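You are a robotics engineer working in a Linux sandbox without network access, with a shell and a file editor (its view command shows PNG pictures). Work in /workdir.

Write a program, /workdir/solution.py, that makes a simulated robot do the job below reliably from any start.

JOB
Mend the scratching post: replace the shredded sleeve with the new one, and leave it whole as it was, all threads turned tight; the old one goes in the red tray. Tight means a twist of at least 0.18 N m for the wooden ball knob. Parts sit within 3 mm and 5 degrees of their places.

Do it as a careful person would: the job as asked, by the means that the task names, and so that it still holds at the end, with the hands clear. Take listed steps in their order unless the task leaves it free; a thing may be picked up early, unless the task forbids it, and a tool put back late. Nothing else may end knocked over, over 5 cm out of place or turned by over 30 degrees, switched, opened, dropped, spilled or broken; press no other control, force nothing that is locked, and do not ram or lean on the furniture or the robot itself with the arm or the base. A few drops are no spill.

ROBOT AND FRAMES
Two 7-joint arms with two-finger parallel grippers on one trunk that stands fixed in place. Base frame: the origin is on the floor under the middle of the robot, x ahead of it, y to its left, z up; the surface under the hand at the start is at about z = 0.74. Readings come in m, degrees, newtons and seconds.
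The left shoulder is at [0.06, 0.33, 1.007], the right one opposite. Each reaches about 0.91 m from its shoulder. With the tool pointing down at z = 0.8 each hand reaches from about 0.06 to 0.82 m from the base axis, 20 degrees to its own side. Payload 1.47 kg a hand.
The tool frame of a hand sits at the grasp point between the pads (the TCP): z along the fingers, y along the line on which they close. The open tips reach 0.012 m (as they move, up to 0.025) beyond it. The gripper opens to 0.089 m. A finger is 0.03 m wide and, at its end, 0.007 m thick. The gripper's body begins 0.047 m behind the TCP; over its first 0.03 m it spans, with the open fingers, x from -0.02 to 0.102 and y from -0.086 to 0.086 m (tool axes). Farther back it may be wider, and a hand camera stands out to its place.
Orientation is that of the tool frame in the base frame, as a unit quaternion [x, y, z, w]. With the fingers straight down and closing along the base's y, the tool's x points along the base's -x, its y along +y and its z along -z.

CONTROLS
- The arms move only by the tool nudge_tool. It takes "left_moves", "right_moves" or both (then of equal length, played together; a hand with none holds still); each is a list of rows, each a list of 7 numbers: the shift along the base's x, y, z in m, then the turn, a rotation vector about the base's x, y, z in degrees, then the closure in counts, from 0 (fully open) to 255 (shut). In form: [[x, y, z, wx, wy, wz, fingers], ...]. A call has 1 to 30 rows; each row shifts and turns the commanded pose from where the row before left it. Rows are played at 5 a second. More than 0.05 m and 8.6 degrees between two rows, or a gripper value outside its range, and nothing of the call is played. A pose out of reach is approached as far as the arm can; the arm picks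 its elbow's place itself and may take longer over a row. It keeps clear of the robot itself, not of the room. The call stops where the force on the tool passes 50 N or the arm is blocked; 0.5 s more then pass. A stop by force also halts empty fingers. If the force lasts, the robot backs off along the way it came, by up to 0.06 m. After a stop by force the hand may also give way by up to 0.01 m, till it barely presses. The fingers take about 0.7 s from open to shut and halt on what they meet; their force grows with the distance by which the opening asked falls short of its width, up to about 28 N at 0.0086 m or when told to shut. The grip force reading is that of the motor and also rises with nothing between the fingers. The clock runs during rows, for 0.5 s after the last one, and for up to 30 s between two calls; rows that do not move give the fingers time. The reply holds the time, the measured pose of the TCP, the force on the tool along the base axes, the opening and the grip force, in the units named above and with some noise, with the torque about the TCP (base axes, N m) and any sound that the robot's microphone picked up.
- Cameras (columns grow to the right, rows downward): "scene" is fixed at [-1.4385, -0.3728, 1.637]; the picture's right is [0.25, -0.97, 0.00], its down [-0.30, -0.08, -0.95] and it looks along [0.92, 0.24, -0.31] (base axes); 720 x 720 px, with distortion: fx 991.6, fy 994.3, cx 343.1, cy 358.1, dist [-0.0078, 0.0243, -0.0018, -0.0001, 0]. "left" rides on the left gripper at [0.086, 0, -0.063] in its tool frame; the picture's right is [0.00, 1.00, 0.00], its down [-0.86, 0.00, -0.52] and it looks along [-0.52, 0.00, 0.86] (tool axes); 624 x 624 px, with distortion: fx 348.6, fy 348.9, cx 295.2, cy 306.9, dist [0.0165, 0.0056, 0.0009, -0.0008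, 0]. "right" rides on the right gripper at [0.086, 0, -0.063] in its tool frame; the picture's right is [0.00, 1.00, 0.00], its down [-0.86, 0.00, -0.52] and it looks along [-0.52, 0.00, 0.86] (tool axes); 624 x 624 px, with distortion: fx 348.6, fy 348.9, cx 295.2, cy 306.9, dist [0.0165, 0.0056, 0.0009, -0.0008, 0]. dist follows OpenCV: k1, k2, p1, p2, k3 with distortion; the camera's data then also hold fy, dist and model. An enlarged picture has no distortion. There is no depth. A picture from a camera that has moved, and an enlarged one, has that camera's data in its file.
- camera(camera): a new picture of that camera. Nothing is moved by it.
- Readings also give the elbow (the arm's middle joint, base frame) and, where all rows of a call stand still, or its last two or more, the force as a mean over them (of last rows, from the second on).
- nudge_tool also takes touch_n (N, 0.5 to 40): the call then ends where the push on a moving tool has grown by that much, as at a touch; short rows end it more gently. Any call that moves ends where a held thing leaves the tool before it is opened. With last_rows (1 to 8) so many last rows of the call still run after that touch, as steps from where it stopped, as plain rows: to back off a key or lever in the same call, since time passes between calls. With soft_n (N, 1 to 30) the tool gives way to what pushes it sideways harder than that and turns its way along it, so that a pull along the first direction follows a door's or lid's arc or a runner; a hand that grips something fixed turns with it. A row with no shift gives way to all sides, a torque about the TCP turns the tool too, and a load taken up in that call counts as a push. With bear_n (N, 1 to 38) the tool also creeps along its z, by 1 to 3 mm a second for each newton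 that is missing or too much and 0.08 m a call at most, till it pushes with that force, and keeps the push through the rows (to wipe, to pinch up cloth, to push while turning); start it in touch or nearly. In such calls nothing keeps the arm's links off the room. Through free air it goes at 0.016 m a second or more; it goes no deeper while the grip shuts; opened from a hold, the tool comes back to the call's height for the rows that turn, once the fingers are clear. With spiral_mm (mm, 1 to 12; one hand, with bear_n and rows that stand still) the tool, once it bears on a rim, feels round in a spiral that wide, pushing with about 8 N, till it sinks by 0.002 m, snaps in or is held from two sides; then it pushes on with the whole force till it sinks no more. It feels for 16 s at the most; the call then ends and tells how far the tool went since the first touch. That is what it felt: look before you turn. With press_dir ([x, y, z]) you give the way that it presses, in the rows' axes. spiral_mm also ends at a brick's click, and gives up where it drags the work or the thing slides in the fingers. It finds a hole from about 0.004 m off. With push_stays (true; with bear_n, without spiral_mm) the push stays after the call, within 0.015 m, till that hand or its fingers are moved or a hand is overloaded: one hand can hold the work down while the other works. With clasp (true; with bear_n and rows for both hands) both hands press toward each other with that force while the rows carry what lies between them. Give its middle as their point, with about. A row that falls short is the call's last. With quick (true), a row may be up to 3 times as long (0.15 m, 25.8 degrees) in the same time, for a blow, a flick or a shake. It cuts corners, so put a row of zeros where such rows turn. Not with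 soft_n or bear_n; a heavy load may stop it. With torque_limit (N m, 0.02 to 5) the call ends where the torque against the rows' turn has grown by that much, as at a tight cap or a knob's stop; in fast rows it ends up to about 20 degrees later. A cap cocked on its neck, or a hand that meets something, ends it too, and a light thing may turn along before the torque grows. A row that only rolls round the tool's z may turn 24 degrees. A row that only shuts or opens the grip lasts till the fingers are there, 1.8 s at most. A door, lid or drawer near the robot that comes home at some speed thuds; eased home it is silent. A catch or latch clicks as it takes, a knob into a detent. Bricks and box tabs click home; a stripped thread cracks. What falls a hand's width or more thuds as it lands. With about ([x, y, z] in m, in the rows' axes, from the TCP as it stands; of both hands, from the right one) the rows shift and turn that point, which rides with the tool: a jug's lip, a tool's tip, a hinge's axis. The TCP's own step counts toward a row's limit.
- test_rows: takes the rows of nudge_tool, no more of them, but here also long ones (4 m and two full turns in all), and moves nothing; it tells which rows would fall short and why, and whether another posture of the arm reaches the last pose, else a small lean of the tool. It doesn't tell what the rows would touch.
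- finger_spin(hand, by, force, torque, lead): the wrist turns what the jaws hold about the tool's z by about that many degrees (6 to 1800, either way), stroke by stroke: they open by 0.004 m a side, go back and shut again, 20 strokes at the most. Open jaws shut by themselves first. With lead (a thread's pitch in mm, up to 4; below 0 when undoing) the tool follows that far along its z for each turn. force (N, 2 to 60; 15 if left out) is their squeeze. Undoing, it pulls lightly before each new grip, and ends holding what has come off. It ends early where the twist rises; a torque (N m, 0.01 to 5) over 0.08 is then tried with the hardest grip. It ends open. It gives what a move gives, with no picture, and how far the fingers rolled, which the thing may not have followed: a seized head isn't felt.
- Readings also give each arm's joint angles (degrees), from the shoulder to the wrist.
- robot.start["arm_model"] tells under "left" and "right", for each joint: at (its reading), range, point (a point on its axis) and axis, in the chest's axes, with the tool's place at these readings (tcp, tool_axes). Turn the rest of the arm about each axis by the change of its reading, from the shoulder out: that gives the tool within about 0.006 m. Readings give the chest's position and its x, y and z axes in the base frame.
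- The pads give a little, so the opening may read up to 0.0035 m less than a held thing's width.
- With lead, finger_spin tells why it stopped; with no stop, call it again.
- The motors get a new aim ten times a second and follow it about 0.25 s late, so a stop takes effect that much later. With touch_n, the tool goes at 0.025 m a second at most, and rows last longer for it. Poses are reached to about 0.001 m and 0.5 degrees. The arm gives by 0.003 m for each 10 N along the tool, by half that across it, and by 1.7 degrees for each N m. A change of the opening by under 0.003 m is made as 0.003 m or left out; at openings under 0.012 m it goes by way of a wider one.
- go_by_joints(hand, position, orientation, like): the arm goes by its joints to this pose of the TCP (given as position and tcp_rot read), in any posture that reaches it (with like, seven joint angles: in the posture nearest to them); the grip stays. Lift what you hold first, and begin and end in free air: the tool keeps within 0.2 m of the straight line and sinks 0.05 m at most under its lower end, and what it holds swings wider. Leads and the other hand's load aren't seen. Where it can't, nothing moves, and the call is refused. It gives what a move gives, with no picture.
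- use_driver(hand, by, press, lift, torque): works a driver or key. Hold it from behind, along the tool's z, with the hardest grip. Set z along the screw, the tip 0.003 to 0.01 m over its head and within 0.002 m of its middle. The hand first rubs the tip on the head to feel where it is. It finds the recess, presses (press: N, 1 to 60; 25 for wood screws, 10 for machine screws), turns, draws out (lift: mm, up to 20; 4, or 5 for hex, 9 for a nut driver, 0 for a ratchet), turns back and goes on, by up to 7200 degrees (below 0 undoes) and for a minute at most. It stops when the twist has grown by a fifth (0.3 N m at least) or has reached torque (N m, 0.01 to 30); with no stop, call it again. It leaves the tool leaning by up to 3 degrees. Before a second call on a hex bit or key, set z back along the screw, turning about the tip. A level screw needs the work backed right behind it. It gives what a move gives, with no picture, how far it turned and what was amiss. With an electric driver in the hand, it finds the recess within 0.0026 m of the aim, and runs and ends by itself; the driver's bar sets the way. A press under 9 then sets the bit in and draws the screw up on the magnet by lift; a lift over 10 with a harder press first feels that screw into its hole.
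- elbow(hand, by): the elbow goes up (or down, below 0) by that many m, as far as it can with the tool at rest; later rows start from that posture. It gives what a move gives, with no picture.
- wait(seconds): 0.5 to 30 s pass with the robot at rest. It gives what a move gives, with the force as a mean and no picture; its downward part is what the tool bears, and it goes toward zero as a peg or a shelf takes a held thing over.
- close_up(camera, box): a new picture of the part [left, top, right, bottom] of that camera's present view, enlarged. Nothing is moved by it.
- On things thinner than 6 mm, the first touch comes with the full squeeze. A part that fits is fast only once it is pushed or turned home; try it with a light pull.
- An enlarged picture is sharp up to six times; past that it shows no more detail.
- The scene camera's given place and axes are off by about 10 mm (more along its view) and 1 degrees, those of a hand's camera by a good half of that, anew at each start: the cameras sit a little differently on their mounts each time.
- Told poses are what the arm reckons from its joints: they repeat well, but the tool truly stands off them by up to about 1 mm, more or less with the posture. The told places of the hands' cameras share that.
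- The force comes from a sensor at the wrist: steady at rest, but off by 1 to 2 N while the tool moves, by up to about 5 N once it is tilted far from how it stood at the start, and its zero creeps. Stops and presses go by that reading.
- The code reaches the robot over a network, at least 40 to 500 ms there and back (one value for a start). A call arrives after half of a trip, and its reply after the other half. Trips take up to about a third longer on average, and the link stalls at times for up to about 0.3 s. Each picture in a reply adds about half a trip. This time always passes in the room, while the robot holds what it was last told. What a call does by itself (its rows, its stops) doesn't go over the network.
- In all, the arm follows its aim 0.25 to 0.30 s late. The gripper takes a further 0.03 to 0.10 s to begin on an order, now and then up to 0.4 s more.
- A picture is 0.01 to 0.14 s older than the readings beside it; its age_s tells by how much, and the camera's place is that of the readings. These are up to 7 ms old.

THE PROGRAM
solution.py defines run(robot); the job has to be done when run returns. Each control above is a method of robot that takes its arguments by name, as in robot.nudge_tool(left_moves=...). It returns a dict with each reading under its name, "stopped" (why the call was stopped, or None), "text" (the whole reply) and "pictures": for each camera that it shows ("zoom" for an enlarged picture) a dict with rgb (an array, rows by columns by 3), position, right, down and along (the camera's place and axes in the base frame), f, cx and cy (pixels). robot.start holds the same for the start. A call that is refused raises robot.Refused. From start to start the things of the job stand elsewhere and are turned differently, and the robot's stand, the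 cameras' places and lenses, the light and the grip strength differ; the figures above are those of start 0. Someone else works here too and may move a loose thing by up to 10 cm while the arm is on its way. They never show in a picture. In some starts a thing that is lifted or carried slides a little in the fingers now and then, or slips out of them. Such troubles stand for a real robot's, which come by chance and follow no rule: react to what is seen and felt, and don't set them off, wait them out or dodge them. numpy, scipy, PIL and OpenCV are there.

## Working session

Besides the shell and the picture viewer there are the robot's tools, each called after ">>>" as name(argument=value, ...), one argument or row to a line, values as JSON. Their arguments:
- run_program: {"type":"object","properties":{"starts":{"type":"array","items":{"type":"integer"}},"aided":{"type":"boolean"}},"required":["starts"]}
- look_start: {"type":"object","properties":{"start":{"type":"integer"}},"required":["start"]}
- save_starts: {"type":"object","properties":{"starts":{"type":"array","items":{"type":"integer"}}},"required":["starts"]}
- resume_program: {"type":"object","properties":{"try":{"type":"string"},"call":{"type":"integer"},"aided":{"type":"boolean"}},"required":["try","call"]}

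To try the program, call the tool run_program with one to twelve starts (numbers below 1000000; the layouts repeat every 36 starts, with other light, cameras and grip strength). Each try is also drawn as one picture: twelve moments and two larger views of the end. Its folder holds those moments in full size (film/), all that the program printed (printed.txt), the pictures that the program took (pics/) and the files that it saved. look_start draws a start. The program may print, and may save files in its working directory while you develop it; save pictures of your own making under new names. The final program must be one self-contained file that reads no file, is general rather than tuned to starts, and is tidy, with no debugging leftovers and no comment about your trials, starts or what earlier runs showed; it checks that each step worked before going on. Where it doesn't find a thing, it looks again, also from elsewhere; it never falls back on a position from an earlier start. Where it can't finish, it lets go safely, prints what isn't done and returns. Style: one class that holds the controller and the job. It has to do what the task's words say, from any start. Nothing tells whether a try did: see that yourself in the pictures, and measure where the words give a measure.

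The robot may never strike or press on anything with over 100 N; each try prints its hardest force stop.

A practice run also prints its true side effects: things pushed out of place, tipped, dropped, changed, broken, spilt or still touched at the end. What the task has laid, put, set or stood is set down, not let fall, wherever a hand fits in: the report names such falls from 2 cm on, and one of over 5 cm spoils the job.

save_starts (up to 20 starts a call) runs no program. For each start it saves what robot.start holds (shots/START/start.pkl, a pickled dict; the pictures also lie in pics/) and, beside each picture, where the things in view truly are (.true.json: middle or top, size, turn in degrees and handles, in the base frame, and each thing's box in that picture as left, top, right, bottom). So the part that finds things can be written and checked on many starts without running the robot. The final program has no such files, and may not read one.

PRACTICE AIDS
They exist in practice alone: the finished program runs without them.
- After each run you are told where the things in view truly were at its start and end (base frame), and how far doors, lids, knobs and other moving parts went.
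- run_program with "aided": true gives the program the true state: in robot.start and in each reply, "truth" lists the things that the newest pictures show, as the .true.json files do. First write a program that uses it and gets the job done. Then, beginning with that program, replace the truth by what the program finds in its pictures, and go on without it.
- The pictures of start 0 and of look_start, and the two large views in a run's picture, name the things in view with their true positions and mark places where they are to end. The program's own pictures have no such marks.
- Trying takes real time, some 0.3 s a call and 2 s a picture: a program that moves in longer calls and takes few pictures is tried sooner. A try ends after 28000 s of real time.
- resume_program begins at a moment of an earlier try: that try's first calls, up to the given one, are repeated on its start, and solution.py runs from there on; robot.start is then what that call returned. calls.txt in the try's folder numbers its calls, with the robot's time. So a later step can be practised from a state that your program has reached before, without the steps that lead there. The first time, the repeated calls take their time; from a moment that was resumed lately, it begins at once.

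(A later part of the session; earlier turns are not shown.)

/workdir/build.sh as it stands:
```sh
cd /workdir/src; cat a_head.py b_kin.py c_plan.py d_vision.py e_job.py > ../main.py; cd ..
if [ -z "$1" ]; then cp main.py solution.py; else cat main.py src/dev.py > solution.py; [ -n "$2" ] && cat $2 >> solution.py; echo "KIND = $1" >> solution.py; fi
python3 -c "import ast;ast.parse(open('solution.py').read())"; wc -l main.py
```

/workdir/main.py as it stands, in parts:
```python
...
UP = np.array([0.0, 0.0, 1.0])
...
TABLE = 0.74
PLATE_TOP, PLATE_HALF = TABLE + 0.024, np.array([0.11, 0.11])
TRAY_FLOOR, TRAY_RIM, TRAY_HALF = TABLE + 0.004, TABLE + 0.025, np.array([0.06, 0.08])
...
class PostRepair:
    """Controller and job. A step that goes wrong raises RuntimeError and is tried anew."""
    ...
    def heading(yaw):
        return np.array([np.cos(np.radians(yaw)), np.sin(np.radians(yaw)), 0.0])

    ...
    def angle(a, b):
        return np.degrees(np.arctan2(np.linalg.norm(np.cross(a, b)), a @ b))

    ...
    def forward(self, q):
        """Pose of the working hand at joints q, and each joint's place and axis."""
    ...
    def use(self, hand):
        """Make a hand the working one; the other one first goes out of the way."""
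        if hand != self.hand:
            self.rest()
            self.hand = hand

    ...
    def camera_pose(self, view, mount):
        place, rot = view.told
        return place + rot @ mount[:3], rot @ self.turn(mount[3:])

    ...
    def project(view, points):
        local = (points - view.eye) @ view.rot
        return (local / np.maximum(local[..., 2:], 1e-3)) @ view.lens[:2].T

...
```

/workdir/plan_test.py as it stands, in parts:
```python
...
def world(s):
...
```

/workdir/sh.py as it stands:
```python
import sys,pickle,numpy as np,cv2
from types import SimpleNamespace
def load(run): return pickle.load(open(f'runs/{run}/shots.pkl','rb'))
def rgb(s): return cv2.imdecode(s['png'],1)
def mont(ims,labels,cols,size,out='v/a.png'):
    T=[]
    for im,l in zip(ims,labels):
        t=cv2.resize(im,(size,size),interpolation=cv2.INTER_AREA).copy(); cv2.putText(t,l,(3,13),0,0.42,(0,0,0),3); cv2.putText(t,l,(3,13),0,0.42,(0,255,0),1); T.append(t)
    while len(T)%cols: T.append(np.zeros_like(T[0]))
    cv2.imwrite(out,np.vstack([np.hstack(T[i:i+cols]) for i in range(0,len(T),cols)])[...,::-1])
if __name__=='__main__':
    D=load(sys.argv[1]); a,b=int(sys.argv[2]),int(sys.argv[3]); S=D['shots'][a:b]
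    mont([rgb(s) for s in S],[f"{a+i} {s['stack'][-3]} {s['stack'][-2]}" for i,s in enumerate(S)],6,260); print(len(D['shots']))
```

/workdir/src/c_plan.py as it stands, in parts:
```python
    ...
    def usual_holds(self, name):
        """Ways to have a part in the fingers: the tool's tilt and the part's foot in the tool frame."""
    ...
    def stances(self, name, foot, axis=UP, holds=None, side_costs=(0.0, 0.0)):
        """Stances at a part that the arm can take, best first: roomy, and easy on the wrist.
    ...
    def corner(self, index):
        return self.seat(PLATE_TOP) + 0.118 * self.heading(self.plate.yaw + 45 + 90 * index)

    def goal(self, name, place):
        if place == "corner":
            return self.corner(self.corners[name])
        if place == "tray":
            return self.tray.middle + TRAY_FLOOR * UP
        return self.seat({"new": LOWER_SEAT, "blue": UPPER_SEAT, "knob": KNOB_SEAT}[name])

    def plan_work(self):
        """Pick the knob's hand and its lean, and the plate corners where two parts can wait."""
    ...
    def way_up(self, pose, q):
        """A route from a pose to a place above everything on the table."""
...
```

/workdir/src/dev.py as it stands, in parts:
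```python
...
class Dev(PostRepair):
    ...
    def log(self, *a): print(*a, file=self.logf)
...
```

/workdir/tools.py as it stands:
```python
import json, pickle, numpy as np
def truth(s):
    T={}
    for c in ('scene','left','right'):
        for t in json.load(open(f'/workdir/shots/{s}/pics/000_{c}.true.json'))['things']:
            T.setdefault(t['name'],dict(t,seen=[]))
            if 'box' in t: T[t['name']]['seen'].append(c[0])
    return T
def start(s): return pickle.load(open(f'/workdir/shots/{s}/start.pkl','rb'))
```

```bash
cd /workdir && for s in 43 23 39 50; do echo == $s; grep "finger\|PLAN" runs/017_start$s/log.txt | cut -c1-250 | sed "s/'force': 30, //"; done; grep -A3 "PICK knob" runs/017_start43/log.txt | head -3 | cut -c1-150;  grep "nudge_[0-9]* {'touch_n': 8}" runs/017_start43/log.txt | head -1 | cut -c1-150
```

```text
== 43
PLAN right 0.0 0.0 {'knob': 3, 'blue': 1} clutter 2534
   118.5 r finger {'by': -1800, 'lead': -1.25} p[0.6192, -0.1482, 1.0118] F[0.2, 0.0, 0.2] w0.0573 q[-2, 25, 28, 80, -12, 78, -154]  fingers rolled: -880.0 | strokes: 6
   182.7 r finger {'by': -1800, 'lead': -1.25} p[0.6197, -0.1482, 1.0143] F[0.1, 0.1, 0.1] w0.0573 q[-4, 24, 29, 80, -11, 78, -156]  fingers rolled: -720.0 | strokes: 5
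   247.4 r finger {'by': -1800, 'lead': -1.25} p[0.6183, -0.149, 1.0173] F[0.0, 0.3, -0.2] w0.0573 q[-4, 25, 29, 79, -12, 79, -156]  fingers rolled: -720.0 | strokes: 5
   313.1 r finger {'by': -1800, 'lead': -1.25} p[0.6269, -0.1515, 1.0206] F[-0.3, 0.0, 0.2] w0.0573 q[6, 24, 15, 77, -6, 79, -58]  fingers rolled: -441.0 | strokes: 6
   332.6 r finger {'by': -1800, 'lead': -1.25} p[0.6271, -0.1501, 1.0272] F[-0.1, 0.1, -0.1] w0.0391 q[-4, 26, 30, 75, -13, 81, -154] it has come off its thread and is still held fingers rolled: -280.0 | strokes: 3
== 23
PLAN right 0.0 -2.0 {'knob': 2, 'blue': 3} clutter 2992
   131.4 r finger {'by': -1800, 'lead': -1.25} p[0.6556, -0.0214, 1.0128] F[0.3, -0.1, 0.2] w0.0573 q[20, 52, 24, 34, -19, 96, -158]  fingers rolled: -880.0 | strokes: 6
   193.8 r finger {'by': -1800, 'lead': -1.25} p[0.6554, -0.0213, 1.0164] F[0.4, -0.4, -0.1] w0.0573 q[21, 54, 22, 29, -18, 99, -158]  fingers rolled: -720.0 | strokes: 5
   257.4 r finger {'by': -1800, 'lead': -1.25} p[0.6554, -0.0216, 1.0179] F[0.5, -0.3, -0.1] w0.0573 q[14, 60, 62, 28, -53, 104, -176]  fingers rolled: -270.0 | strokes: 6
   289.3 r finger {'by': -1800, 'lead': -1.25} p[0.6551, -0.0216, 1.025] F[0.3, 0.0, -1.0] w0.0386 q[14, 54, 43, 33, -34, 99, -160] it has come off its thread and is still held fingers rolled: -340.0 | strokes: 3
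   628.0 r finger {'by': 1800, 'lead': 1.25, 'torque': 0.28} p[0.6589, -0.0214, 1.0139] F[0.8, 0.2, -0.5] w0.0573 q[29, 56, -8, 25, 7, 99, 136]  fingers rolled: 1060.0 | strokes: 7
   691.2 r finger {'by': 1800, 'lead': 1.25, 'torque': 0.28} p[0.6592, -0.0229, 1.0147] F[0.8, 0.1, -0.2] w0.0573 q[32, 53, -15, 31, 12, 96, 172]  fingers rolled: 570.0 | strokes: 7
   756.3 r finger {'by': 1800, 'lead': 1.25, 'torque': 0.28} p[0.657, -0.0229, 1.0139] F[1.1, -0.3, -0.3] w0.0573 q[27, 50, 2, 34, -1, 95, 22]  fingers rolled: 512.0 | strokes: 6
   771.5 r finger {'by': 1800, 'lead': 1.25, 'torque': 0.28} p[0.6568, -0.0228, 1.0138] F[1.1, 0.1, 0.0] w0.0573 q[27, 50, 2, 35, -1, 94, 22] the twist at the wrist rose to the torque asked for fingers rolled: 40.0 | strokes: 2
== 39
PLAN right 0.0 0.0 {'knob': 2, 'blue': 3} clutter 2980
   124.5 r finger {'by': -1800, 'lead': -1.25} p[0.6267, -0.0736, 1.0121] F[-0.4, 0.0, -0.1] w0.0573 q[4, 34, 32, 67, -18, 83, -156]  fingers rolled: -890.0 | strokes: 6
   188.8 r finger {'by': -1800, 'lead': -1.25} p[0.6259, -0.0739, 1.0151] F[-0.3, 0.0, 0.2] w0.0573 q[3, 34, 33, 67, -17, 83, -157]  fingers rolled: -720.0 | strokes: 5
   253.6 r finger {'by': -1800, 'lead': -1.25} p[0.6264, -0.0749, 1.0175] F[-0.4, -0.2, 0.4] w0.0573 q[4, 34, 33, 66, -18, 84, -158]  fingers rolled: -720.0 | strokes: 5
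   315.9 r finger {'by': -1800, 'lead': -1.25} p[0.6261, -0.0741, 1.0245] F[-0.5, 0.0, -0.1] w0.0392 q[19, 32, 8, 64, -4, 85, -3] it has come off its thread and is still held fingers rolled: -378.0 | strokes: 6
   633.8 r finger {'by': 1800, 'lead': 1.25, 'torque': 0.28} p[0.6265, -0.0738, 1.0131] F[-0.5, 0.3, 0.2] w0.0573 q[34, 32, -15, 66, 8, 84, 160]  fingers rolled: 1070.0 | strokes: 7
   698.3 r finger {'by': 1800, 'lead': 1.25, 'torque': 0.28} p[0.6262, -0.0742, 1.0114] F[-0.4, 0.6, 0.2] w0.0573 q[35, 32, -16, 66, 9, 83, 160]  fingers rolled: 900.0 | strokes: 6
   733.8 r finger {'by': 1800, 'lead': 1.25, 'torque': 0.28} p[0.6267, -0.0735, 1.0115] F[-0.5, 0.3, 0.2] w0.0573 q[14, 33, 17, 65, -9, 84, -45] the twist at the wrist rose to the torque asked for fingers rolled: 205.0 | strokes: 4
== 50
PLAN left 0.0 0.0 {'knob': 1, 'blue': 0} clutter 1076
   129.6 l finger {'by': -1800, 'lead': -1.25} p[0.5395, 0.0127, 1.0116] F[-0.1, -0.4, 0.3] w0.0572 q[34, 20, 0, 84, 0, 77, 153]  fingers rolled: -871.0 | strokes: 7
   193.9 l finger {'by': -1800, 'lead': -1.25} p[0.5393, 0.0133, 1.0146] F[-0.2, -0.2, 0.3] w0.0576 q[36, 20, -3, 84, 1, 77, 153]  fingers rolled: -720.0 | strokes: 5
   254.3 l finger {'by': -1800, 'lead': -1.25} p[0.5394, 0.0131, 1.0225] F[-0.2, 0.0, -0.4] w0.0388 q[37, 19, -4, 83, 1, 77, 153] it has come off its thread and is still held fingers rolled: -720.0 | strokes: 5
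    raise RuntimeError(f"{LABELS[lost.name]} slipped out of the fingers")
RuntimeError: the shredded sleeve slipped out of the fingers
PICK knob
    42.5 r nudge_19  p[0.5836, -0.162, 1.0535] F[-0.1, -0.2, 0.3] w0.0888 q[18, 14, 0, 85, 0, 81, -2]  
    43.5 r nudge_2  p[0.5816, -0.1622, 1.0538] F[0.1, 0.1, -0.2] w0.0888 q[18, 14, 0, 86, 0, 81, -2]  
    49.1 r nudge_8 {'touch_n': 8} p[0.6206, -0.1474, 1.0078] F[0.1, 0.0, 0.1] w0.0699 q[18, 23, 0, 80, 0, 78, -2]  
```

```bash
cd /workdir && grep -n "finger_spin" runs/017_start43/calls.txt | cut -c1-200; cat > x1.py <<'EOF'
def run(robot):
    f=open('log.txt','w',buffering=1)
    def show(r,tag):
        R=Rotation.from_quat(r['right_tcp_rot']).as_matrix()
        c=robot.camera(camera='right'); T={t['name']:t for t in c.get('truth') or []}
        k=T.get('wooden ball knob',{}); b=T.get('scratching post base',{})
        print(tag,'%.0f'%r['time'],r['right_position'],'z',np.degrees(R[:2,2]).round(2),'q7',r['right_joint angles'][6],'w',r['right_gripper_width'],'| knob',k.get('centre'),k.get('yaw'),k.get('tilt'),'base',b.get('centre'),b.get('yaw'),b.get('tilt'),r['stopped'] or '',' '.join(x for x in r['text'].split('\n') if x.startswith(('fingers','strokes'))),file=f)
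    show(robot.start,'start')
    for i in range(14):
        r=robot.finger_spin(hand='right',by=-140,force=30,lead=-1.25); show(r,i)
        if 'come off' in (r['stopped'] or ''): break
EOF
cat src/a_head.py | sed -n 1,16p > solution.py; cat x1.py >> solution.py
```

```text
31:31 118.5 s finger_spin
32:32 182.7 s finger_spin
33:33 247.4 s finger_spin
34:34 313.1 s finger_spin
35:35 332.6 s finger_spin
```

>>> resume_program(
  try="017_start43",
  call=32,
  aided=true,
)

```text
start 43: the program ran to its end; ended at 571 s after 29 calls; force stops 0; side effects: none; picture: runs/018_start43/film.png
truly, at the start (base frame, m): scratching post base middle [0.62, -0.148, 0.861], turned -21.0 degrees; new sleeve middle [0.38, -0.21, 0.791], turned -147.0 degrees; blue sleeve middle [0.62, -0.148, 0.917], turned -21.0 degrees; wooden ball knob middle [0.62, -0.148, 0.997], turned -21.0 degrees; shredded sleeve middle [0.62, -0.148, 0.815], turned -21.0 degrees; post scrap top [0.405, -0.013, 0.744], turned -11.0 degrees
truly, at the end (base frame, m): scratching post base middle [0.63, -0.148, 0.861], turned -12.0 degrees; new sleeve middle [0.38, -0.21, 0.791], turned -147.0 degrees; blue sleeve middle [0.63, -0.148, 0.917], turned -12.0 degrees; wooden ball knob middle [0.63, -0.148, 1.005], turned 17.0 degrees; shredded sleeve middle [0.63, -0.148, 0.815], turned -12.0 degrees; post scrap top [0.405, -0.013, 0.744], turned -11.0 degrees; purple lolly mould middle [0.827, -0.094, 0.779], turned -13.0 degrees; yellow lolly mould middle [0.804, -0.027, 0.779], turned -13.0 degrees; red lolly mould middle [0.878, -0.043, 0.779], turned -13.0 degrees; green lolly mould middle [0.902, -0.111, 0.779], turned -13.0 degrees; red tray middle [0.405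, -0.013, 0.752], turned -11.0 degrees; blue lolly mould middle [0.952, -0.06, 0.779], turned -13.0 degrees; orange lolly mould middle [0.976, -0.128, 0.779], turned -13.0 degrees
```

```bash
cd /workdir && cat runs/018_start43/log.txt
```

```text
start 183 [0.6195, -0.1481, 1.0143] z [0.11 1.03] q7 -155.5 w 0.0573 | knob [0.62, -0.148, 1.003] 139.0 0 base [0.62, -0.148, 0.861] -21.0 0  fingers rolled: -720.0 strokes: 5
0 212 [0.6194, -0.1482, 1.0158] z [-0.46  0.41] q7 -116.6 w 0.0573 | knob [0.62, -0.148, 1.003] -81.0 0 base [0.62, -0.148, 0.861] -21.0 0  fingers rolled: -140.0 strokes: 3
1 231 [0.6191, -0.1482, 1.0165] z [-0.91 -0.54] q7 -135.3 w 0.0573 | knob [0.62, -0.148, 1.004] 59.0 0 base [0.62, -0.148, 0.861] -21.0 0  fingers rolled: -140.0 strokes: 2
2 250 [0.6197, -0.1484, 1.017] z [-0.8  -0.57] q7 -154.3 w 0.0573 | knob [0.62, -0.148, 1.004] -161.0 0 base [0.62, -0.148, 0.861] -21.0 0  fingers rolled: -140.0 strokes: 2
3 279 [0.6196, -0.1484, 1.0179] z [-0.57 -0.89] q7 -115.8 w 0.0573 | knob [0.62, -0.148, 1.005] -21.0 0 base [0.62, -0.148, 0.861] -21.0 0  fingers rolled: -140.0 strokes: 3
4 298 [0.6198, -0.1483, 1.0195] z [-0.63 -0.94] q7 -134.9 w 0.0573 | knob [0.62, -0.148, 1.005] 118.0 0 base [0.62, -0.148, 0.861] -21.0 0  fingers rolled: -140.0 strokes: 2
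5 325 [0.6197, -0.1482, 1.02] z [-0.47 -1.02] q7 -152.7 w 0.0573 | knob [0.62, -0.148, 1.005] 120.0 0 base [0.62, -0.148, 0.861] -21.0 0  fingers rolled: -140.0 strokes: 3
6 371 [0.6187, -0.1475, 1.0214] z [-0.19 -1.04] q7 -110.5 w 0.0573 | knob [0.619, -0.148, 1.005] 120.0 0 base [0.619, -0.148, 0.861] -20.0 0  fingers rolled: -140.0 strokes: 5
7 398 [0.6183, -0.1476, 1.0215] z [-0.03 -1.06] q7 -126.9 w 0.0573 | knob [0.619, -0.148, 1.005] 120.0 0 base [0.619, -0.148, 0.861] -20.0 0  fingers rolled: -140.0 strokes: 3
8 424 [0.617, -0.148, 1.0217] z [ 0.2  -1.52] q7 -143.3 w 0.0573 | knob [0.62, -0.149, 1.005] 121.0 0 base [0.62, -0.149, 0.861] -20.0 0  fingers rolled: -140.0 strokes: 3
9 462 [0.6271, -0.1443, 1.0233] z [-0.16 -2.1 ] q7 -101.9 w 0.0573 | knob [0.63, -0.148, 1.005] 115.0 0 base [0.63, -0.148, 0.861] -12.0 0  fingers rolled: -140.0 strokes: 4
10 481 [0.6299, -0.1456, 1.0256] z [-0.31 -2.66] q7 -121.4 w 0.0575 | knob [0.63, -0.148, 1.005] -104.0 0 base [0.63, -0.148, 0.861] -12.0 0  fingers rolled: -140.0 strokes: 2
11 508 [0.6291, -0.1474, 1.0255] z [-0.21 -3.21] q7 -138.3 w 0.0573 | knob [0.63, -0.148, 1.005] -101.0 0 base [0.63, -0.148, 0.861] -12.0 0  fingers rolled: -140.0 strokes: 3
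12 535 [0.6281, -0.1479, 1.0261] z [-0.25 -3.56] q7 -155.7 w 0.0573 | knob [0.63, -0.148, 1.005] -101.0 0 base [0.63, -0.148, 0.861] -12.0 0  fingers rolled: -140.0 strokes: 3
13 571 [0.6291, -0.1468, 1.0277] z [-0.41 -3.87] q7 -115.3 w 0.0575 | knob [0.63, -0.148, 1.005] 17.0 0 base [0.63, -0.148, 0.861] -12.0 0  fingers rolled: -139.0 strokes: 3
```

```bash
cd /workdir && python3 - <<'EOF'
import re,glob,sys
sys.path.insert(0,'.')
from plan_test import *
J=world(0)
for f in sorted(glob.glob('runs/01[67]_start*/log.txt')):
    out=f[5:-8]
    for l in open(f):
        m=re.match(r"\s*[\d.]+ (.) finger {'by': (-?\d+).*? p\[(.*?)\].*q\[(.*?)\] (.*)fingers rolled: (-?[\d.]+) \| strokes: (\d+)",l)
        if m:
            J.hand={'l':'left','r':'right'}[m[1]]; q=np.radians(eval(m[4])); R=J.forward(q)[0][1]
            out+=f" {m[1]}{float(m[6]):.0f}/{m[7]}@{eval(m[3])[2]*1000-1000:.0f}t{J.angle(R[:,2],-UP):.1f}"+('*' if m[5].strip() else '')
    print(out)
EOF
```

```text
016_start0 l-871/7@13t0.3 l-720/5@17t0.2 l-720/5@25t0.7* l1060/7@13t0.6 l900/6@11t1.6 l207/4@11t0.5*
016_start12 l-870/6@11t1.4 l-720/5@14t0.0 l-720/5@16t0.0 l-296/6@18t1.0 l-190/2@23t0.0*
016_start23 r-880/6@11t5.2 r-720/5@13t5.1 r-720/5@18t5.2 r-317/7@24t5.4 r-233/5@24t5.5* r-336/7@29t7.1 r-361/4@40t5.6*
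016_start33 r-890/6@11t0.7 r-720/5@14t0.3 r-720/5@23t0.6* r1070/7@14t1.0 r890/6@12t1.1 r205/4@12t1.6*
017_start12 l-870/6@12t1.4 l-720/5@13t1.0 l-720/5@17t0.0 l-183/5@18t1.4* l-428/8@20t1.0 l-343/7@21t1.9 l-412/6@27t1.0*
017_start23 r-880/6@13t0.3 r-720/5@16t0.4 r-270/6@18t0.9 r-340/3@25t0.8* r1060/7@14t0.4 r570/7@15t0.8 r512/6@14t1.2 r40/2@14t1.2*
017_start31 r-890/6@12t0.6 r-720/5@16t0.2 r-720/5@24t0.4* r1060/7@14t0.4 r900/6@12t0.5 r206/4@13t1.5*
017_start37 l-880/6@14t1.3 l-720/5@17t0.3 l-720/5@21t0.3 l-180/2@27t0.3* l1060/7@12t0.5 l900/6@10t0.9 l205/4@9t1.3*
017_start39 r-890/6@12t0.8 r-720/5@15t1.2 r-720/5@18t0.8 r-378/6@24t0.8* r1070/7@13t1.0 r900/6@11t0.6 r205/4@12t0.8*
017_start40 r-880/6@13t0.6 r-720/5@15t0.8 r-720/5@18t0.3 r-180/2@23t1.0* r1060/7@14t1.2 r900/6@10t0.4 r207/4@10t1.1*
017_start43 r-880/6@12t0.3 r-720/5@14t1.1 r-720/5@17t0.1 r-441/6@21t0.8 r-280/3@27t1.3*
017_start50 l-871/7@12t1.0 l-720/5@15t1.0 l-720/5@22t1.1*
017_start54 l-870/6@13t0.1 l-720/5@17t0.4 l-720/5@25t0.7* l1060/7@14t0.8 l900/6@12t1.1 l206/4@13t0.1*
017_start58 l-870/6@12t0.1 l-720/5@15t1.1 l-720/5@23t0.2* l1060/7@13t0.5 l900/6@11t0.3 l207/4@11t0.9*
017_start61 r-880/6@13t0.6 r-740/5@16t0.6 r-710/5@23t0.7* r1060/7@14t1.5 r900/6@10t0.6 r207/4@9t0.9*
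017_start64 r-880/6@13t0.4 r-720/5@17t0.7 r-720/5@24t1.2* r1060/7@14t0.1 r900/6@10t0.9 r205/4@10t0.5*
```

```bash
cd /workdir && cat > x1.py <<'EOF'
def run(robot):
    f=open('log.txt','w',buffering=1)
    def show(r,tag):
        R=Rotation.from_quat(r['right_tcp_rot']).as_matrix()
        c=robot.camera(camera='right'); T={t['name']:t for t in c.get('truth') or []}
        k=T.get('wooden ball knob',{}); b=T.get('scratching post base',{})
        print(tag,'%.0f'%r['time'],r['right_position'],'z',np.degrees(R[:2,2]).round(1),'q7',r['right_joint angles'][6],'w',r['right_gripper_width'],r['right_contact_force'],r['right_ft_torque'],'| knob',k.get('centre'),k.get('yaw'),k.get('tilt'),'base',b.get('centre'),b.get('yaw'),b.get('tilt'),r['stopped'] or '',' '.join(x for x in r['text'].split('\n') if not x.startswith(('left','right','chest','time','stopped'))),file=f)
    r=robot.finger_spin(hand='right',by=-430,force=30,lead=-1.25); show(r,'spin')
    def roll(deg,c,n=6,dz=0,**o): return robot.nudge_tool(right_moves=[[0,0,dz/n,0,0,deg/n,c]]*n,**o)
    for i in range(5):
        r=roll(-72,90,3); r=roll(0,255,2); show(r,'grip')
        r=roll(72,255,6,bear_n=4,press_dir=[0,0,1]); show(r,'pull')
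        if r['right_position'][2]>1.027: break
        r=roll(0,90,2)
EOF
cat src/a_head.py | sed -n 1,16p > solution.py; cat x1.py >> solution.py
```

```text
(no output)
```

>>> resume_program(
  try="017_start43",
  call=32,
  aided=true,
)

```text
start 43: the program ran to its end; ended at 250 s after 19 calls; force stops 0; side effects: post knob is still touched; picture: runs/019_start43/film.png
truly, at the start (base frame, m): scratching post base middle [0.62, -0.148, 0.861], turned -21.0 degrees; new sleeve middle [0.38, -0.21, 0.791], turned -147.0 degrees; blue sleeve middle [0.62, -0.148, 0.917], turned -21.0 degrees; wooden ball knob middle [0.62, -0.148, 0.997], turned -21.0 degrees; shredded sleeve middle [0.62, -0.148, 0.815], turned -21.0 degrees; post scrap top [0.405, -0.013, 0.744], turned -11.0 degrees
truly, at the end (base frame, m): scratching post base middle [0.619, -0.148, 0.861], turned -21.0 degrees; new sleeve middle [0.38, -0.21, 0.791], turned -147.0 degrees; blue sleeve middle [0.619, -0.148, 0.917], turned -21.0 degrees; wooden ball knob middle [0.62, -0.148, 1.014], turned 63.0 degrees; shredded sleeve middle [0.619, -0.148, 0.815], turned -21.0 degrees; post scrap top [0.405, -0.013, 0.744], turned -11.0 degrees; purple lolly mould middle [0.827, -0.094, 0.779], turned -13.0 degrees; yellow lolly mould middle [0.804, -0.027, 0.779], turned -13.0 degrees; red lolly mould middle [0.878, -0.043, 0.779], turned -13.0 degrees; green lolly mould middle [0.902, -0.111, 0.779], turned -13.0 degrees; red tray middle [0.405, -0.013, 0.752], turned -11.0 degrees; blue lolly mould middle [0.952, -0.06, 0.779], turned -13.0 degrees; orange lolly mould middle [0.976, -0.128, 0.779], turned -13.0 degrees
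```

```bash
cd /workdir && cat runs/019_start43/log.txt
```

```text
spin 232 [0.6195, -0.1478, 1.0164] z [-0.5  1.1] q7 -49.6 w 0.0573 [0.1, 0.0, 0.0] [-0.01, 0.01, 0.0] | knob [0.619, -0.148, 1.004] -152.0 0 base [0.619, -0.148, 0.861] -21.0 0  fingers rolled: -430.0 strokes: 4
grip 235 [0.6194, -0.1481, 1.0169] z [0.9 0.9] q7 20.4 w 0.0389 [0.1, -0.4, -0.1] [0.04, 0.01, -0.01] | knob [0.619, -0.148, 1.004] -152.0 0 base [0.619, -0.148, 0.861] -21.0 0  
pull 237 [0.6193, -0.1481, 1.017] z [-0.6  1. ] q7 -49.7 w 0.0389 [-0.4, 0.0, -5.6] [-0.04, 0.04, 0.01] | knob [0.619, -0.148, 1.005] -80.0 0 base [0.619, -0.148, 0.861] -21.0 0  
grip 241 [0.6193, -0.1482, 1.0188] z [0.8 0.8] q7 20.3 w 0.0389 [-0.2, 0.1, 0.2] [-0.03, -0.03, 0.0] | knob [0.619, -0.148, 1.005] -80.0 0 base [0.619, -0.148, 0.861] -21.0 0  
pull 243 [0.6198, -0.1472, 1.0214] z [-0.4  1. ] q7 -49.7 w 0.0389 [0.2, 0.0, -0.9] [0.02, 0.03, 0.0] | knob [0.62, -0.148, 1.007] -8.0 1 base [0.619, -0.148, 0.861] -21.0 0  
grip 248 [0.6195, -0.1476, 1.0207] z [0.9 0.8] q7 20.6 w 0.0389 [0.2, 0.3, 0.0] [-0.05, 0.03, -0.01] | knob [0.62, -0.148, 1.005] -9.0 0 base [0.619, -0.148, 0.861] -21.0 0  
pull 249 [0.6197, -0.1475, 1.03] z [-0.3  1.2] q7 -49.8 w 0.0389 [-0.1, -0.1, -0.7] [0.02, -0.02, 0.0] | knob [0.62, -0.148, 1.014] 63.0 0 base [0.619, -0.148, 0.861] -21.0 0  
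```

```bash
cd /workdir && grep -A4 "PUT old" runs/017_start12/log.txt | cut -c1-150; grep PLAN runs/017_start12/log.txt; tail -3 runs/017_start12/calls.txt; python3 - <<'EOF'
from plan_test import *
J=world(12); J.plan_work(); print(J.corners)
J.parts['knob']=NS(foot=J.corner(2),axis=UP); J.parts['blue']=NS(foot=J.corner(3),axis=UP); del J.parts['old']; J.hand='right'
h=J.usual_holds('old')[0]
for k,st in zip(range(12),J.stances('old',J.goal('old','tray'),UP,[h],(8,0))):
    print(round(np.degrees(np.arctan2(st.ahead[1],st.ahead[0]))),st.side,round(st.room,3),round(st.cost,1),np.degrees(st.q_above).round())
    if k==0: s0=st
J.state['right_gripper_width']=0.056; J.held=NS(name='old',foot=h.foot,axis=UP@s0.at[1])
path,joints=J.way_up(s0.above,s0.q_above); print(path[-1][0],np.degrees(joints[-1]).round())
q0=np.radians([61, 30, 5, 60, -48, 72, -107])
for t in np.linspace(0,1,9): print(J.forward(q0+t*(joints[-1]-q0))[0][0])
print(np.degrees(J.arms['right'].limits).T)
EOF
```

```text
PUT old tray
   596.1 r nudge_4  p[0.4989, 0.2226, 1.1612] F[-1.6, 1.3, -3.3] w0.0556 q[60, 30, 5, 60, -48, 71, -107]  
   597.4 r nudge_2  p[0.4979, 0.2231, 1.1596] F[-1.7, 1.2, -3.1] w0.0556 q[60, 30, 5, 60, -48, 71, -107]  
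   597.4 r go_by_  p[0.4979, 0.2231, 1.1596] F[-1.7, 1.2, -3.1] w0.0556 q[60, 30, 5, 60, -48, 71, -107]  
Traceback (most recent call last):
PLAN left 0.0 0.0 {'knob': 2, 'blue': 3} clutter 432
97 593.3 s nudge_tool
98 596.1 s nudge_tool
99 597.4 s nudge_tool
{'knob': 0, 'blue': 3}
100 0 0.029 10.1 [ 60.  30.   6. 105.  81.  23.  73.]
110 0 0.022 10.5 [ 58.  32.   5. 101.  73.  33.  72.]
100 0 0.029 11.1 [ 60.  30.   6. 105.  81.  23.  73.]
120 0 0.019 11.3 [56. 35.  4. 96. 65. 44. 70.]
110 0 0.022 11.6 [ 58.  32.   5. 101.  73.  33.  72.]
120 0 0.019 12.3 [56. 35.  4. 96. 65. 44. 70.]
90 0 0.023 13.3 [ 60.  30.  11. 105.  90.  11.  72.]
90 0 0.023 14.3 [ 60.  30.  11. 105.  90.  11.  72.]
[0.308 0.289 1.16 ] [ 65.  11.  -5.  90.  42.  46. 121.]
[0.494 0.222 1.165]
[0.463 0.235 1.142]
[0.431 0.247 1.127]
[0.4   0.258 1.119]
[0.372 0.268 1.118]
[0.347 0.277 1.122]
[0.327 0.283 1.132]
[0.314 0.288 1.145]
[0.308 0.289 1.16 ]
[[-169. -110. -169.    3. -169.  -70. -169.]
 [ 169.  112.  169.  175.  169.  140.  169.]]
```

```bash
cd /workdir && cat > ds.py <<'EOF'
import sys,glob,pickle,numpy as np,cv2
from types import SimpleNamespace as NS
from sh import *
exec(open('/workdir/main.py').read())
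np.set_printoptions(precision=3,suppress=True,linewidth=190)
NAMES = {"knob": "wooden ball knob", "blue": "blue sleeve", "old": "shredded sleeve", "new": "new sleeve"}
RUNS=sorted(r.split('/')[1] for r in glob.glob('runs/01[67]_start*/shots.pkl'))
def job(D):
    J=PostRepair(NS(start=D['start'])); J.mounts=D['mounts']; J.clutter=KDTree(D['clutter']); return J
def mkview(J,s):
    v=NS(hand=s['hand'],lens=s['lens'],told=s['told'],rgb=rgb(s),tool=s['tool'],width=s['width'],maps={})
    v.eye,v.rot=J.camera_pose(v,J.mounts[v.hand]); return v
def tpart(s,n):
    t=s['truth'].get(NAMES[n])
    return t and NS(foot=np.array(t['centre'])-UP*(0.0295 if n=='knob' else 0.051),axis=UP,tilt=t['tilt'])
def tbox(s):
    b,t=s['truth']['scratching post base'],s['truth']['post scrap']
    return NS(middle=np.r_[b['centre'][:2],0],yaw=b['yaw']),NS(middle=np.r_[t['top'][:2],0],yaw=t['yaw'])
EOF
bash build.sh Aided; cat > st1.py <<'EOF'
from ds import *
import matplotlib; matplotlib.use('Agg'); import matplotlib.pyplot as plt
C={k:[] for k in ('knob','blue','old','new','tray','plate','table')}
rng=np.random.default_rng(0)
for run in RUNS:
    D=load(run); J=job(D)
    for i,s in enumerate(D['shots']):
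        v=mkview(J,s); im=cv2.GaussianBlur(v.rgb,(0,0),1).astype(float)
        def take(k,P):
            px=J.project(v,P); ok=(px>20).all(1)&(px<600).all(1); px=px[ok].astype(int); C[k]+=list(im[px[:,1],px[:,0]])
        if i>=9:
            name=s['held'].name if s['held'] else min(s['parts'],key=lambda n:np.linalg.norm(s['parts'][n].foot+UP*(0.04 if n=='knob' else 0.07)+0.02*UP-s['tool'][0]))
            p=tpart(s,name); side=v.rot[:,0]
            h=rng.uniform(0.01,0.09,40) if name!='knob' else rng.uniform(0.03,0.048,40)
            take(name,p.foot+np.outer(h,UP)+np.outer(rng.uniform(-1,1,40)*(0.022 if name!='knob' else 0.012),side))
        elif i in (2,4,5,6):
            pl,tr=tbox(D['shots'][8])
            for k,b,z,hh in (('tray',tr,TRAY_FLOOR,TRAY_HALF*0.9),('plate',pl,PLATE_TOP,PLATE_HALF*0.9),('table',pl,TABLE,PLATE_HALF*1.35)):
                a=J.heading(b.yaw); u=rng.uniform(-1,1,(60,2))
                if k!='tray': u=u/np.abs(u).max(1,keepdims=True)
                take(k,b.middle+z*UP+np.outer(u[:,0]*hh[0],a)+np.outer(u[:,1]*hh[1],np.cross(UP,a)))
f,ax=plt.subplots(2,2,figsize=(15,13))
for k,c in zip(C,('orange','b','k','y','r','m','c')):
    X=np.array(C[k]); R,G,B=X.T; w=(R-B)/(R+B+10); r=(R-G)/(R+G+10); a=ax[0] if k in('knob','blue','tray','plate','table') else ax[1]
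    a[0].plot(w,r,'.',c=c,ms=1.5,label=k); a[1].plot(w,X.max(1),'.',c=c,ms=1.5)
for a in ax: a[0].set_xlim(-1,1); a[0].set_ylim(-0.9,0.9); a[0].grid(); a[1].set_xlim(-1,1); a[1].grid(); a[0].legend()
plt.tight_layout(); plt.savefig('v/a.png',dpi=80)
EOF
python3 st1.py
```

```text
749 main.pyTraceback (most recent call last):
  File "/workdir/st1.py", line 2, in <module>
    import matplotlib; matplotlib.use('Agg'); import matplotlib.pyplot as plt
    ^^^^^^^^^^^^^^^^^
ModuleNotFoundError: No module named 'matplotlib'
```

View /workdir/v/a.png

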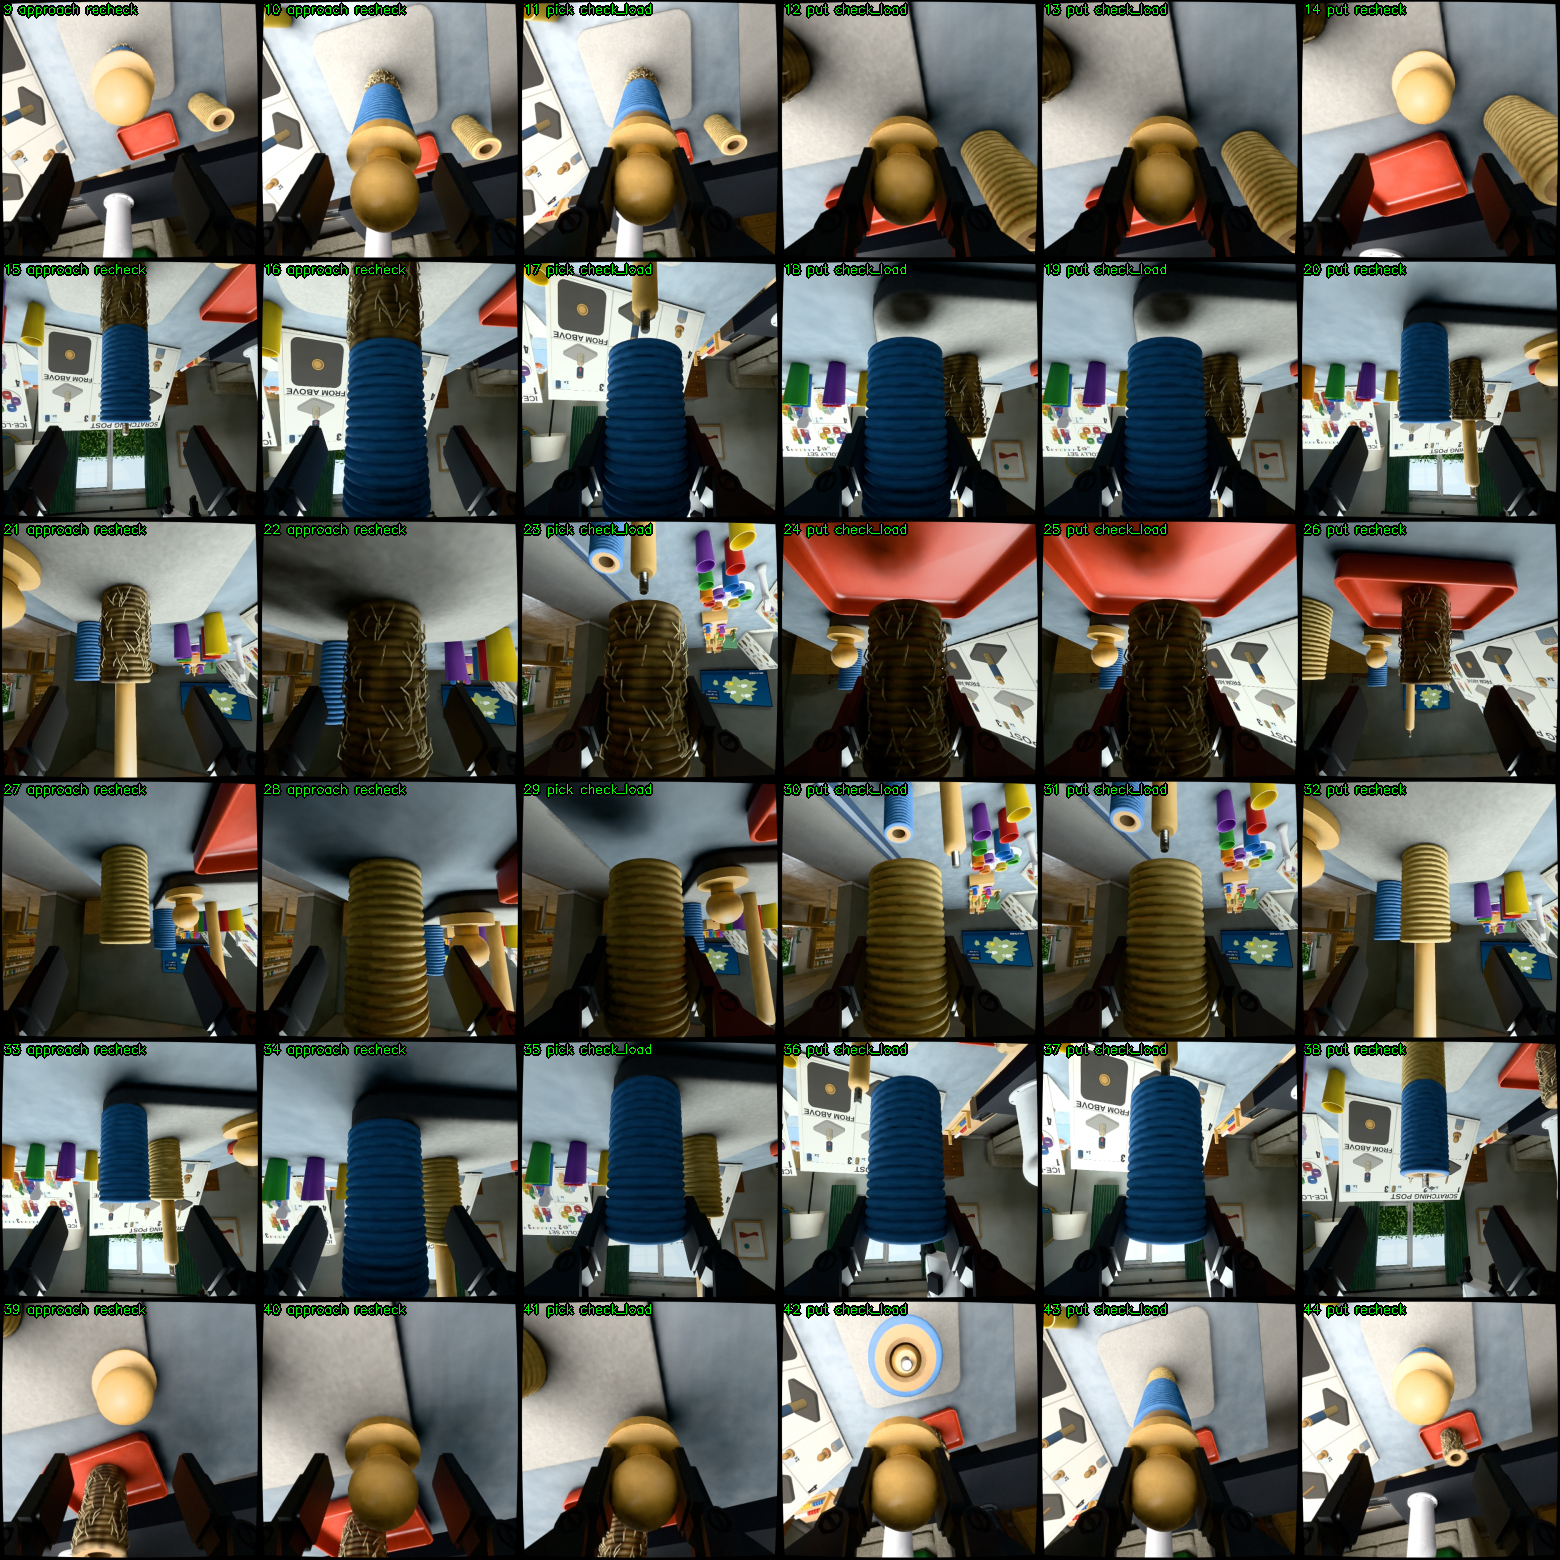

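```bash
cd /workdir && python3 - <<'EOF'
s=open('st1.py').read().replace("import matplotlib; matplotlib.use('Agg'); import matplotlib.pyplot as plt\n","")
s=s[:s.index("f,ax=plt")]+'''
im=np.full((900,1100,3),255,np.uint8)
for x0 in (0,550):
  for y0 in (0,450):
    for k in range(11): cv2.line(im,(x0+k*55,y0),(x0+k*55,y0+449),(200,200,200) if k!=5 else (90,90,90)); cv2.line(im,(x0,y0+k*45),(x0+549,y0+k*45),(200,200,200) if k!=5 else (90,90,90))
for k,c in zip(C,((0,140,255),(255,0,0),(0,0,0),(0,200,200),(0,0,255),(255,0,255),(255,200,0))):
    X=np.array(C[k]); R,G,B=X.T; w=(R-B)/(R+B+10); r=(R-G)/(R+G+10); y0=0 if k in('knob','blue','tray','plate','table') else 450
    x=((w+1)*275).astype(int); im[(y0+225-r*225).astype(int),x]=c; im[(y0+449-X.max(1)*449/256).astype(int),550+x]=c
    print(k,np.percentile(w,[2,10,50,90,98]),np.percentile(r,[2,10,50,90,98]),np.percentile(X.max(1),[2,10,50,90,98]))
cv2.imwrite('v/b.png',im)
'''
open('st1.py','w').write(s)
EOF
python3 st1.py
```

```text
knob [0.072 0.109 0.253 0.498 0.732] [0.002 0.028 0.085 0.137 0.163] [ 70. 134. 234. 255. 255.]
blue [-0.803 -0.778 -0.703 -0.491 -0.355] [-0.686 -0.654 -0.556 -0.321 -0.209] [ 28.  45.  71. 128. 206.]
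old [0.207 0.343 0.617 0.714 0.764] [0.044 0.085 0.167 0.254 0.333] [ 13.    21.    42.    81.   129.22]
new [0.253 0.383 0.578 0.725 0.778] [0.032 0.066 0.107 0.135 0.152] [ 39.  51.  76. 120. 185.]
tray [0.077 0.11  0.215 0.446 0.552] [0.075 0.102 0.197 0.369 0.427] [190.72 222.   243.   255.   255.  ]
plate [-0.689 -0.07   0.014  0.058  0.104] [-0.544 -0.052  0.002  0.021  0.037] [ 41.  141.2 201.  240.  254. ]
table [-0.644 -0.139 -0.059  0.016  0.5  ] [-0.487 -0.085 -0.034  0.     0.312] [ 37.  124.  194.5 238.  254. ]
```

View /workdir/v/b.png

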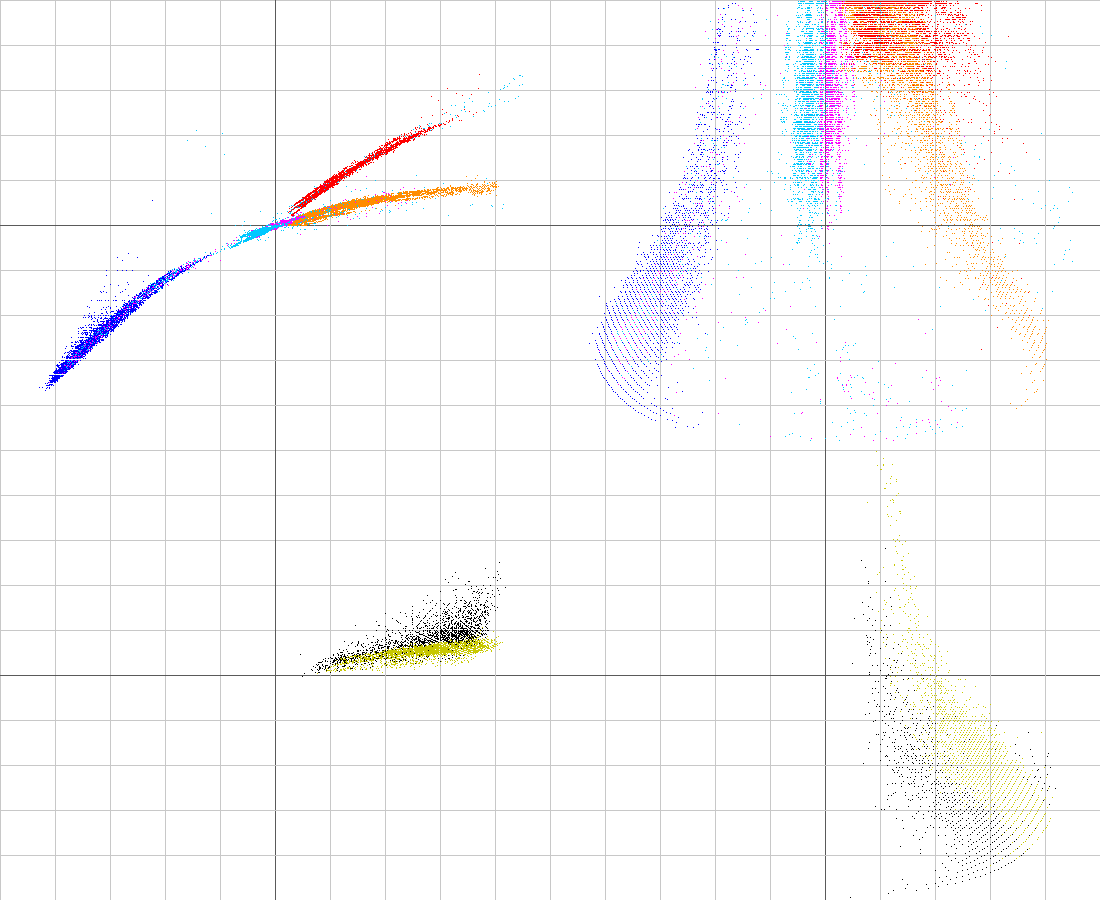

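```bash
cd /workdir && python3 - <<'EOF'
s=open('st1.py').read()
s=s.replace("R,G,B=X.T; w=(R-B)/(R+B+10); r=(R-G)/(R+G+10);","R,G,B=np.log((X+6)/(267-X)).T; w=np.clip((R-B)/4,-.99,.99); r=np.clip((R-G)/4,-.99,.99);").replace("np.percentile(w,","np.percentile(4*w,").replace("np.percentile(r,","np.percentile(4*r,")
open('st1.py','w').write(s)
EOF
python3 st1.py
```

```text
knob [0.981 1.329 1.802 2.519 2.886] [0.084 0.405 0.781 1.403 1.707] [ 70. 134. 234. 255. 255.]
blue [-2.371 -2.236 -1.955 -1.536 -1.348] [-1.702 -1.6   -1.321 -0.863 -0.72 ] [ 28.  45.  71. 128. 206.]
old [0.625 0.897 1.494 1.875 2.077] [0.137 0.226 0.382 0.569 0.79 ] [ 13.    21.    42.    81.   129.22]
new [0.965 1.19  1.569 1.98  2.168] [0.104 0.219 0.298 0.369 0.431] [ 39.  51.  76. 120. 185.]
tray [0.982 1.336 2.065 2.998 3.363] [0.993 1.27  1.912 2.768 3.066] [190.72 222.   243.   255.   255.  ]
plate [-1.988 -0.512  0.131  0.666  1.072] [-1.317 -0.415  0.015  0.294  0.483] [ 41.  141.2 201.  240.  254. ]
table [-1.892 -1.154 -0.431  0.141  2.028] [-1.168 -0.588 -0.215  0.     1.379] [ 37.  124.  194.5 238.  254. ]
```

View /workdir/v/b.png

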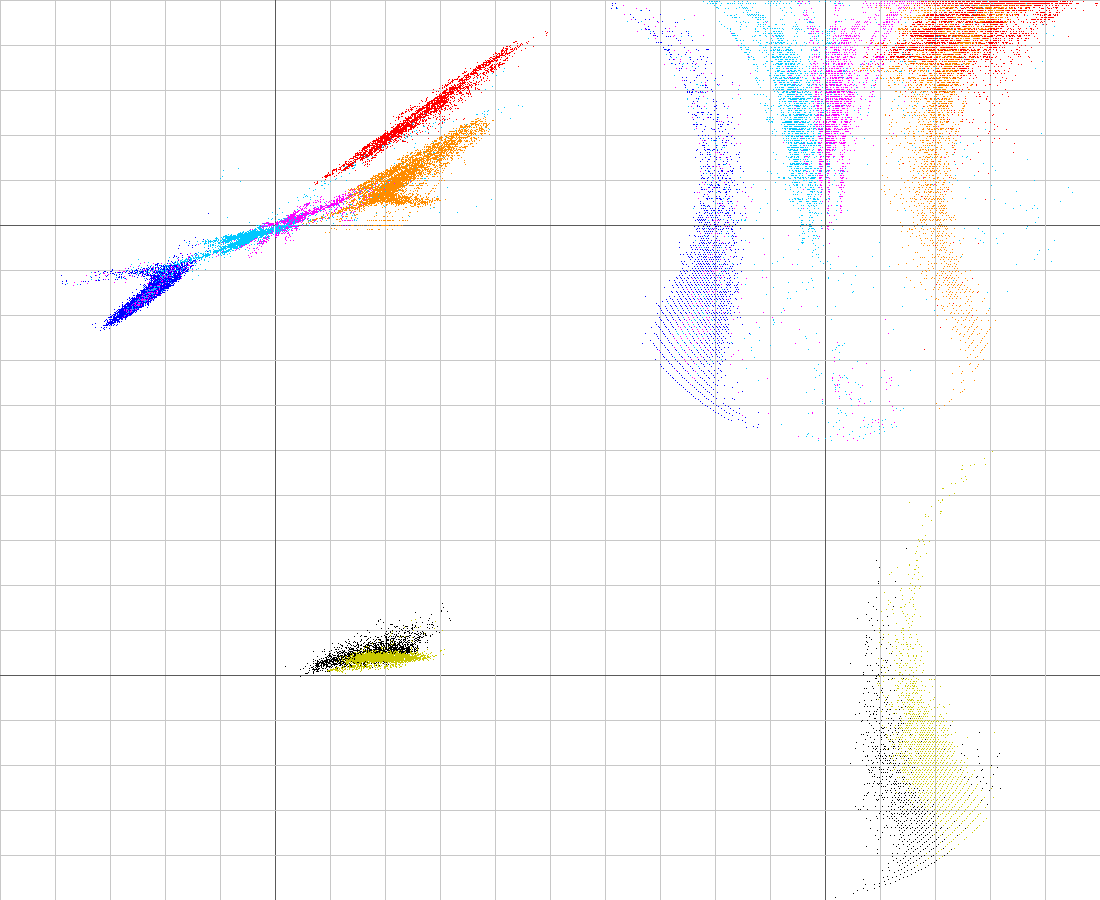

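```bash
cd /workdir && cat > st2.py <<'EOF'
from ds import *
def maps(im):
    X=cv2.GaussianBlur(im.astype(np.float32),(0,0),0.8); R,G,B=np.log((X+6)/(290-X)).transpose(2,0,1); w=R-B; r=R-G
    ramp=lambda v,a,b:np.clip((v-a)/(b-a),0,1)
    red=ramp(r-0.55*np.abs(w),0.1,0.3)*ramp(w,0.2,0.5)
    return np.dstack([red,ramp(w,0.35,1.1)*(1-red),ramp(-w,0.7,1.4)])
ims=[];L=[]
picks=eval(sys.argv[1])
for run,i in picks:
    s=load(RUNS[run])['shots'][i]; im=rgb(s); ims+=[im,(maps(im)*255).astype(np.uint8)]; L+=[f'{RUNS[run][4:]} {i}','']
mont(ims,L,6,250)
EOF
python3 st2.py "[(5,5),(7,5),(8,5),(9,6),(10,4),(12,2),(13,5),(14,7),(15,8),(0,22),(7,23),(8,24),(9,22),(10,23),(13,21),(14,29),(15,31),(5,30)]"
```

```text
(no output)
```

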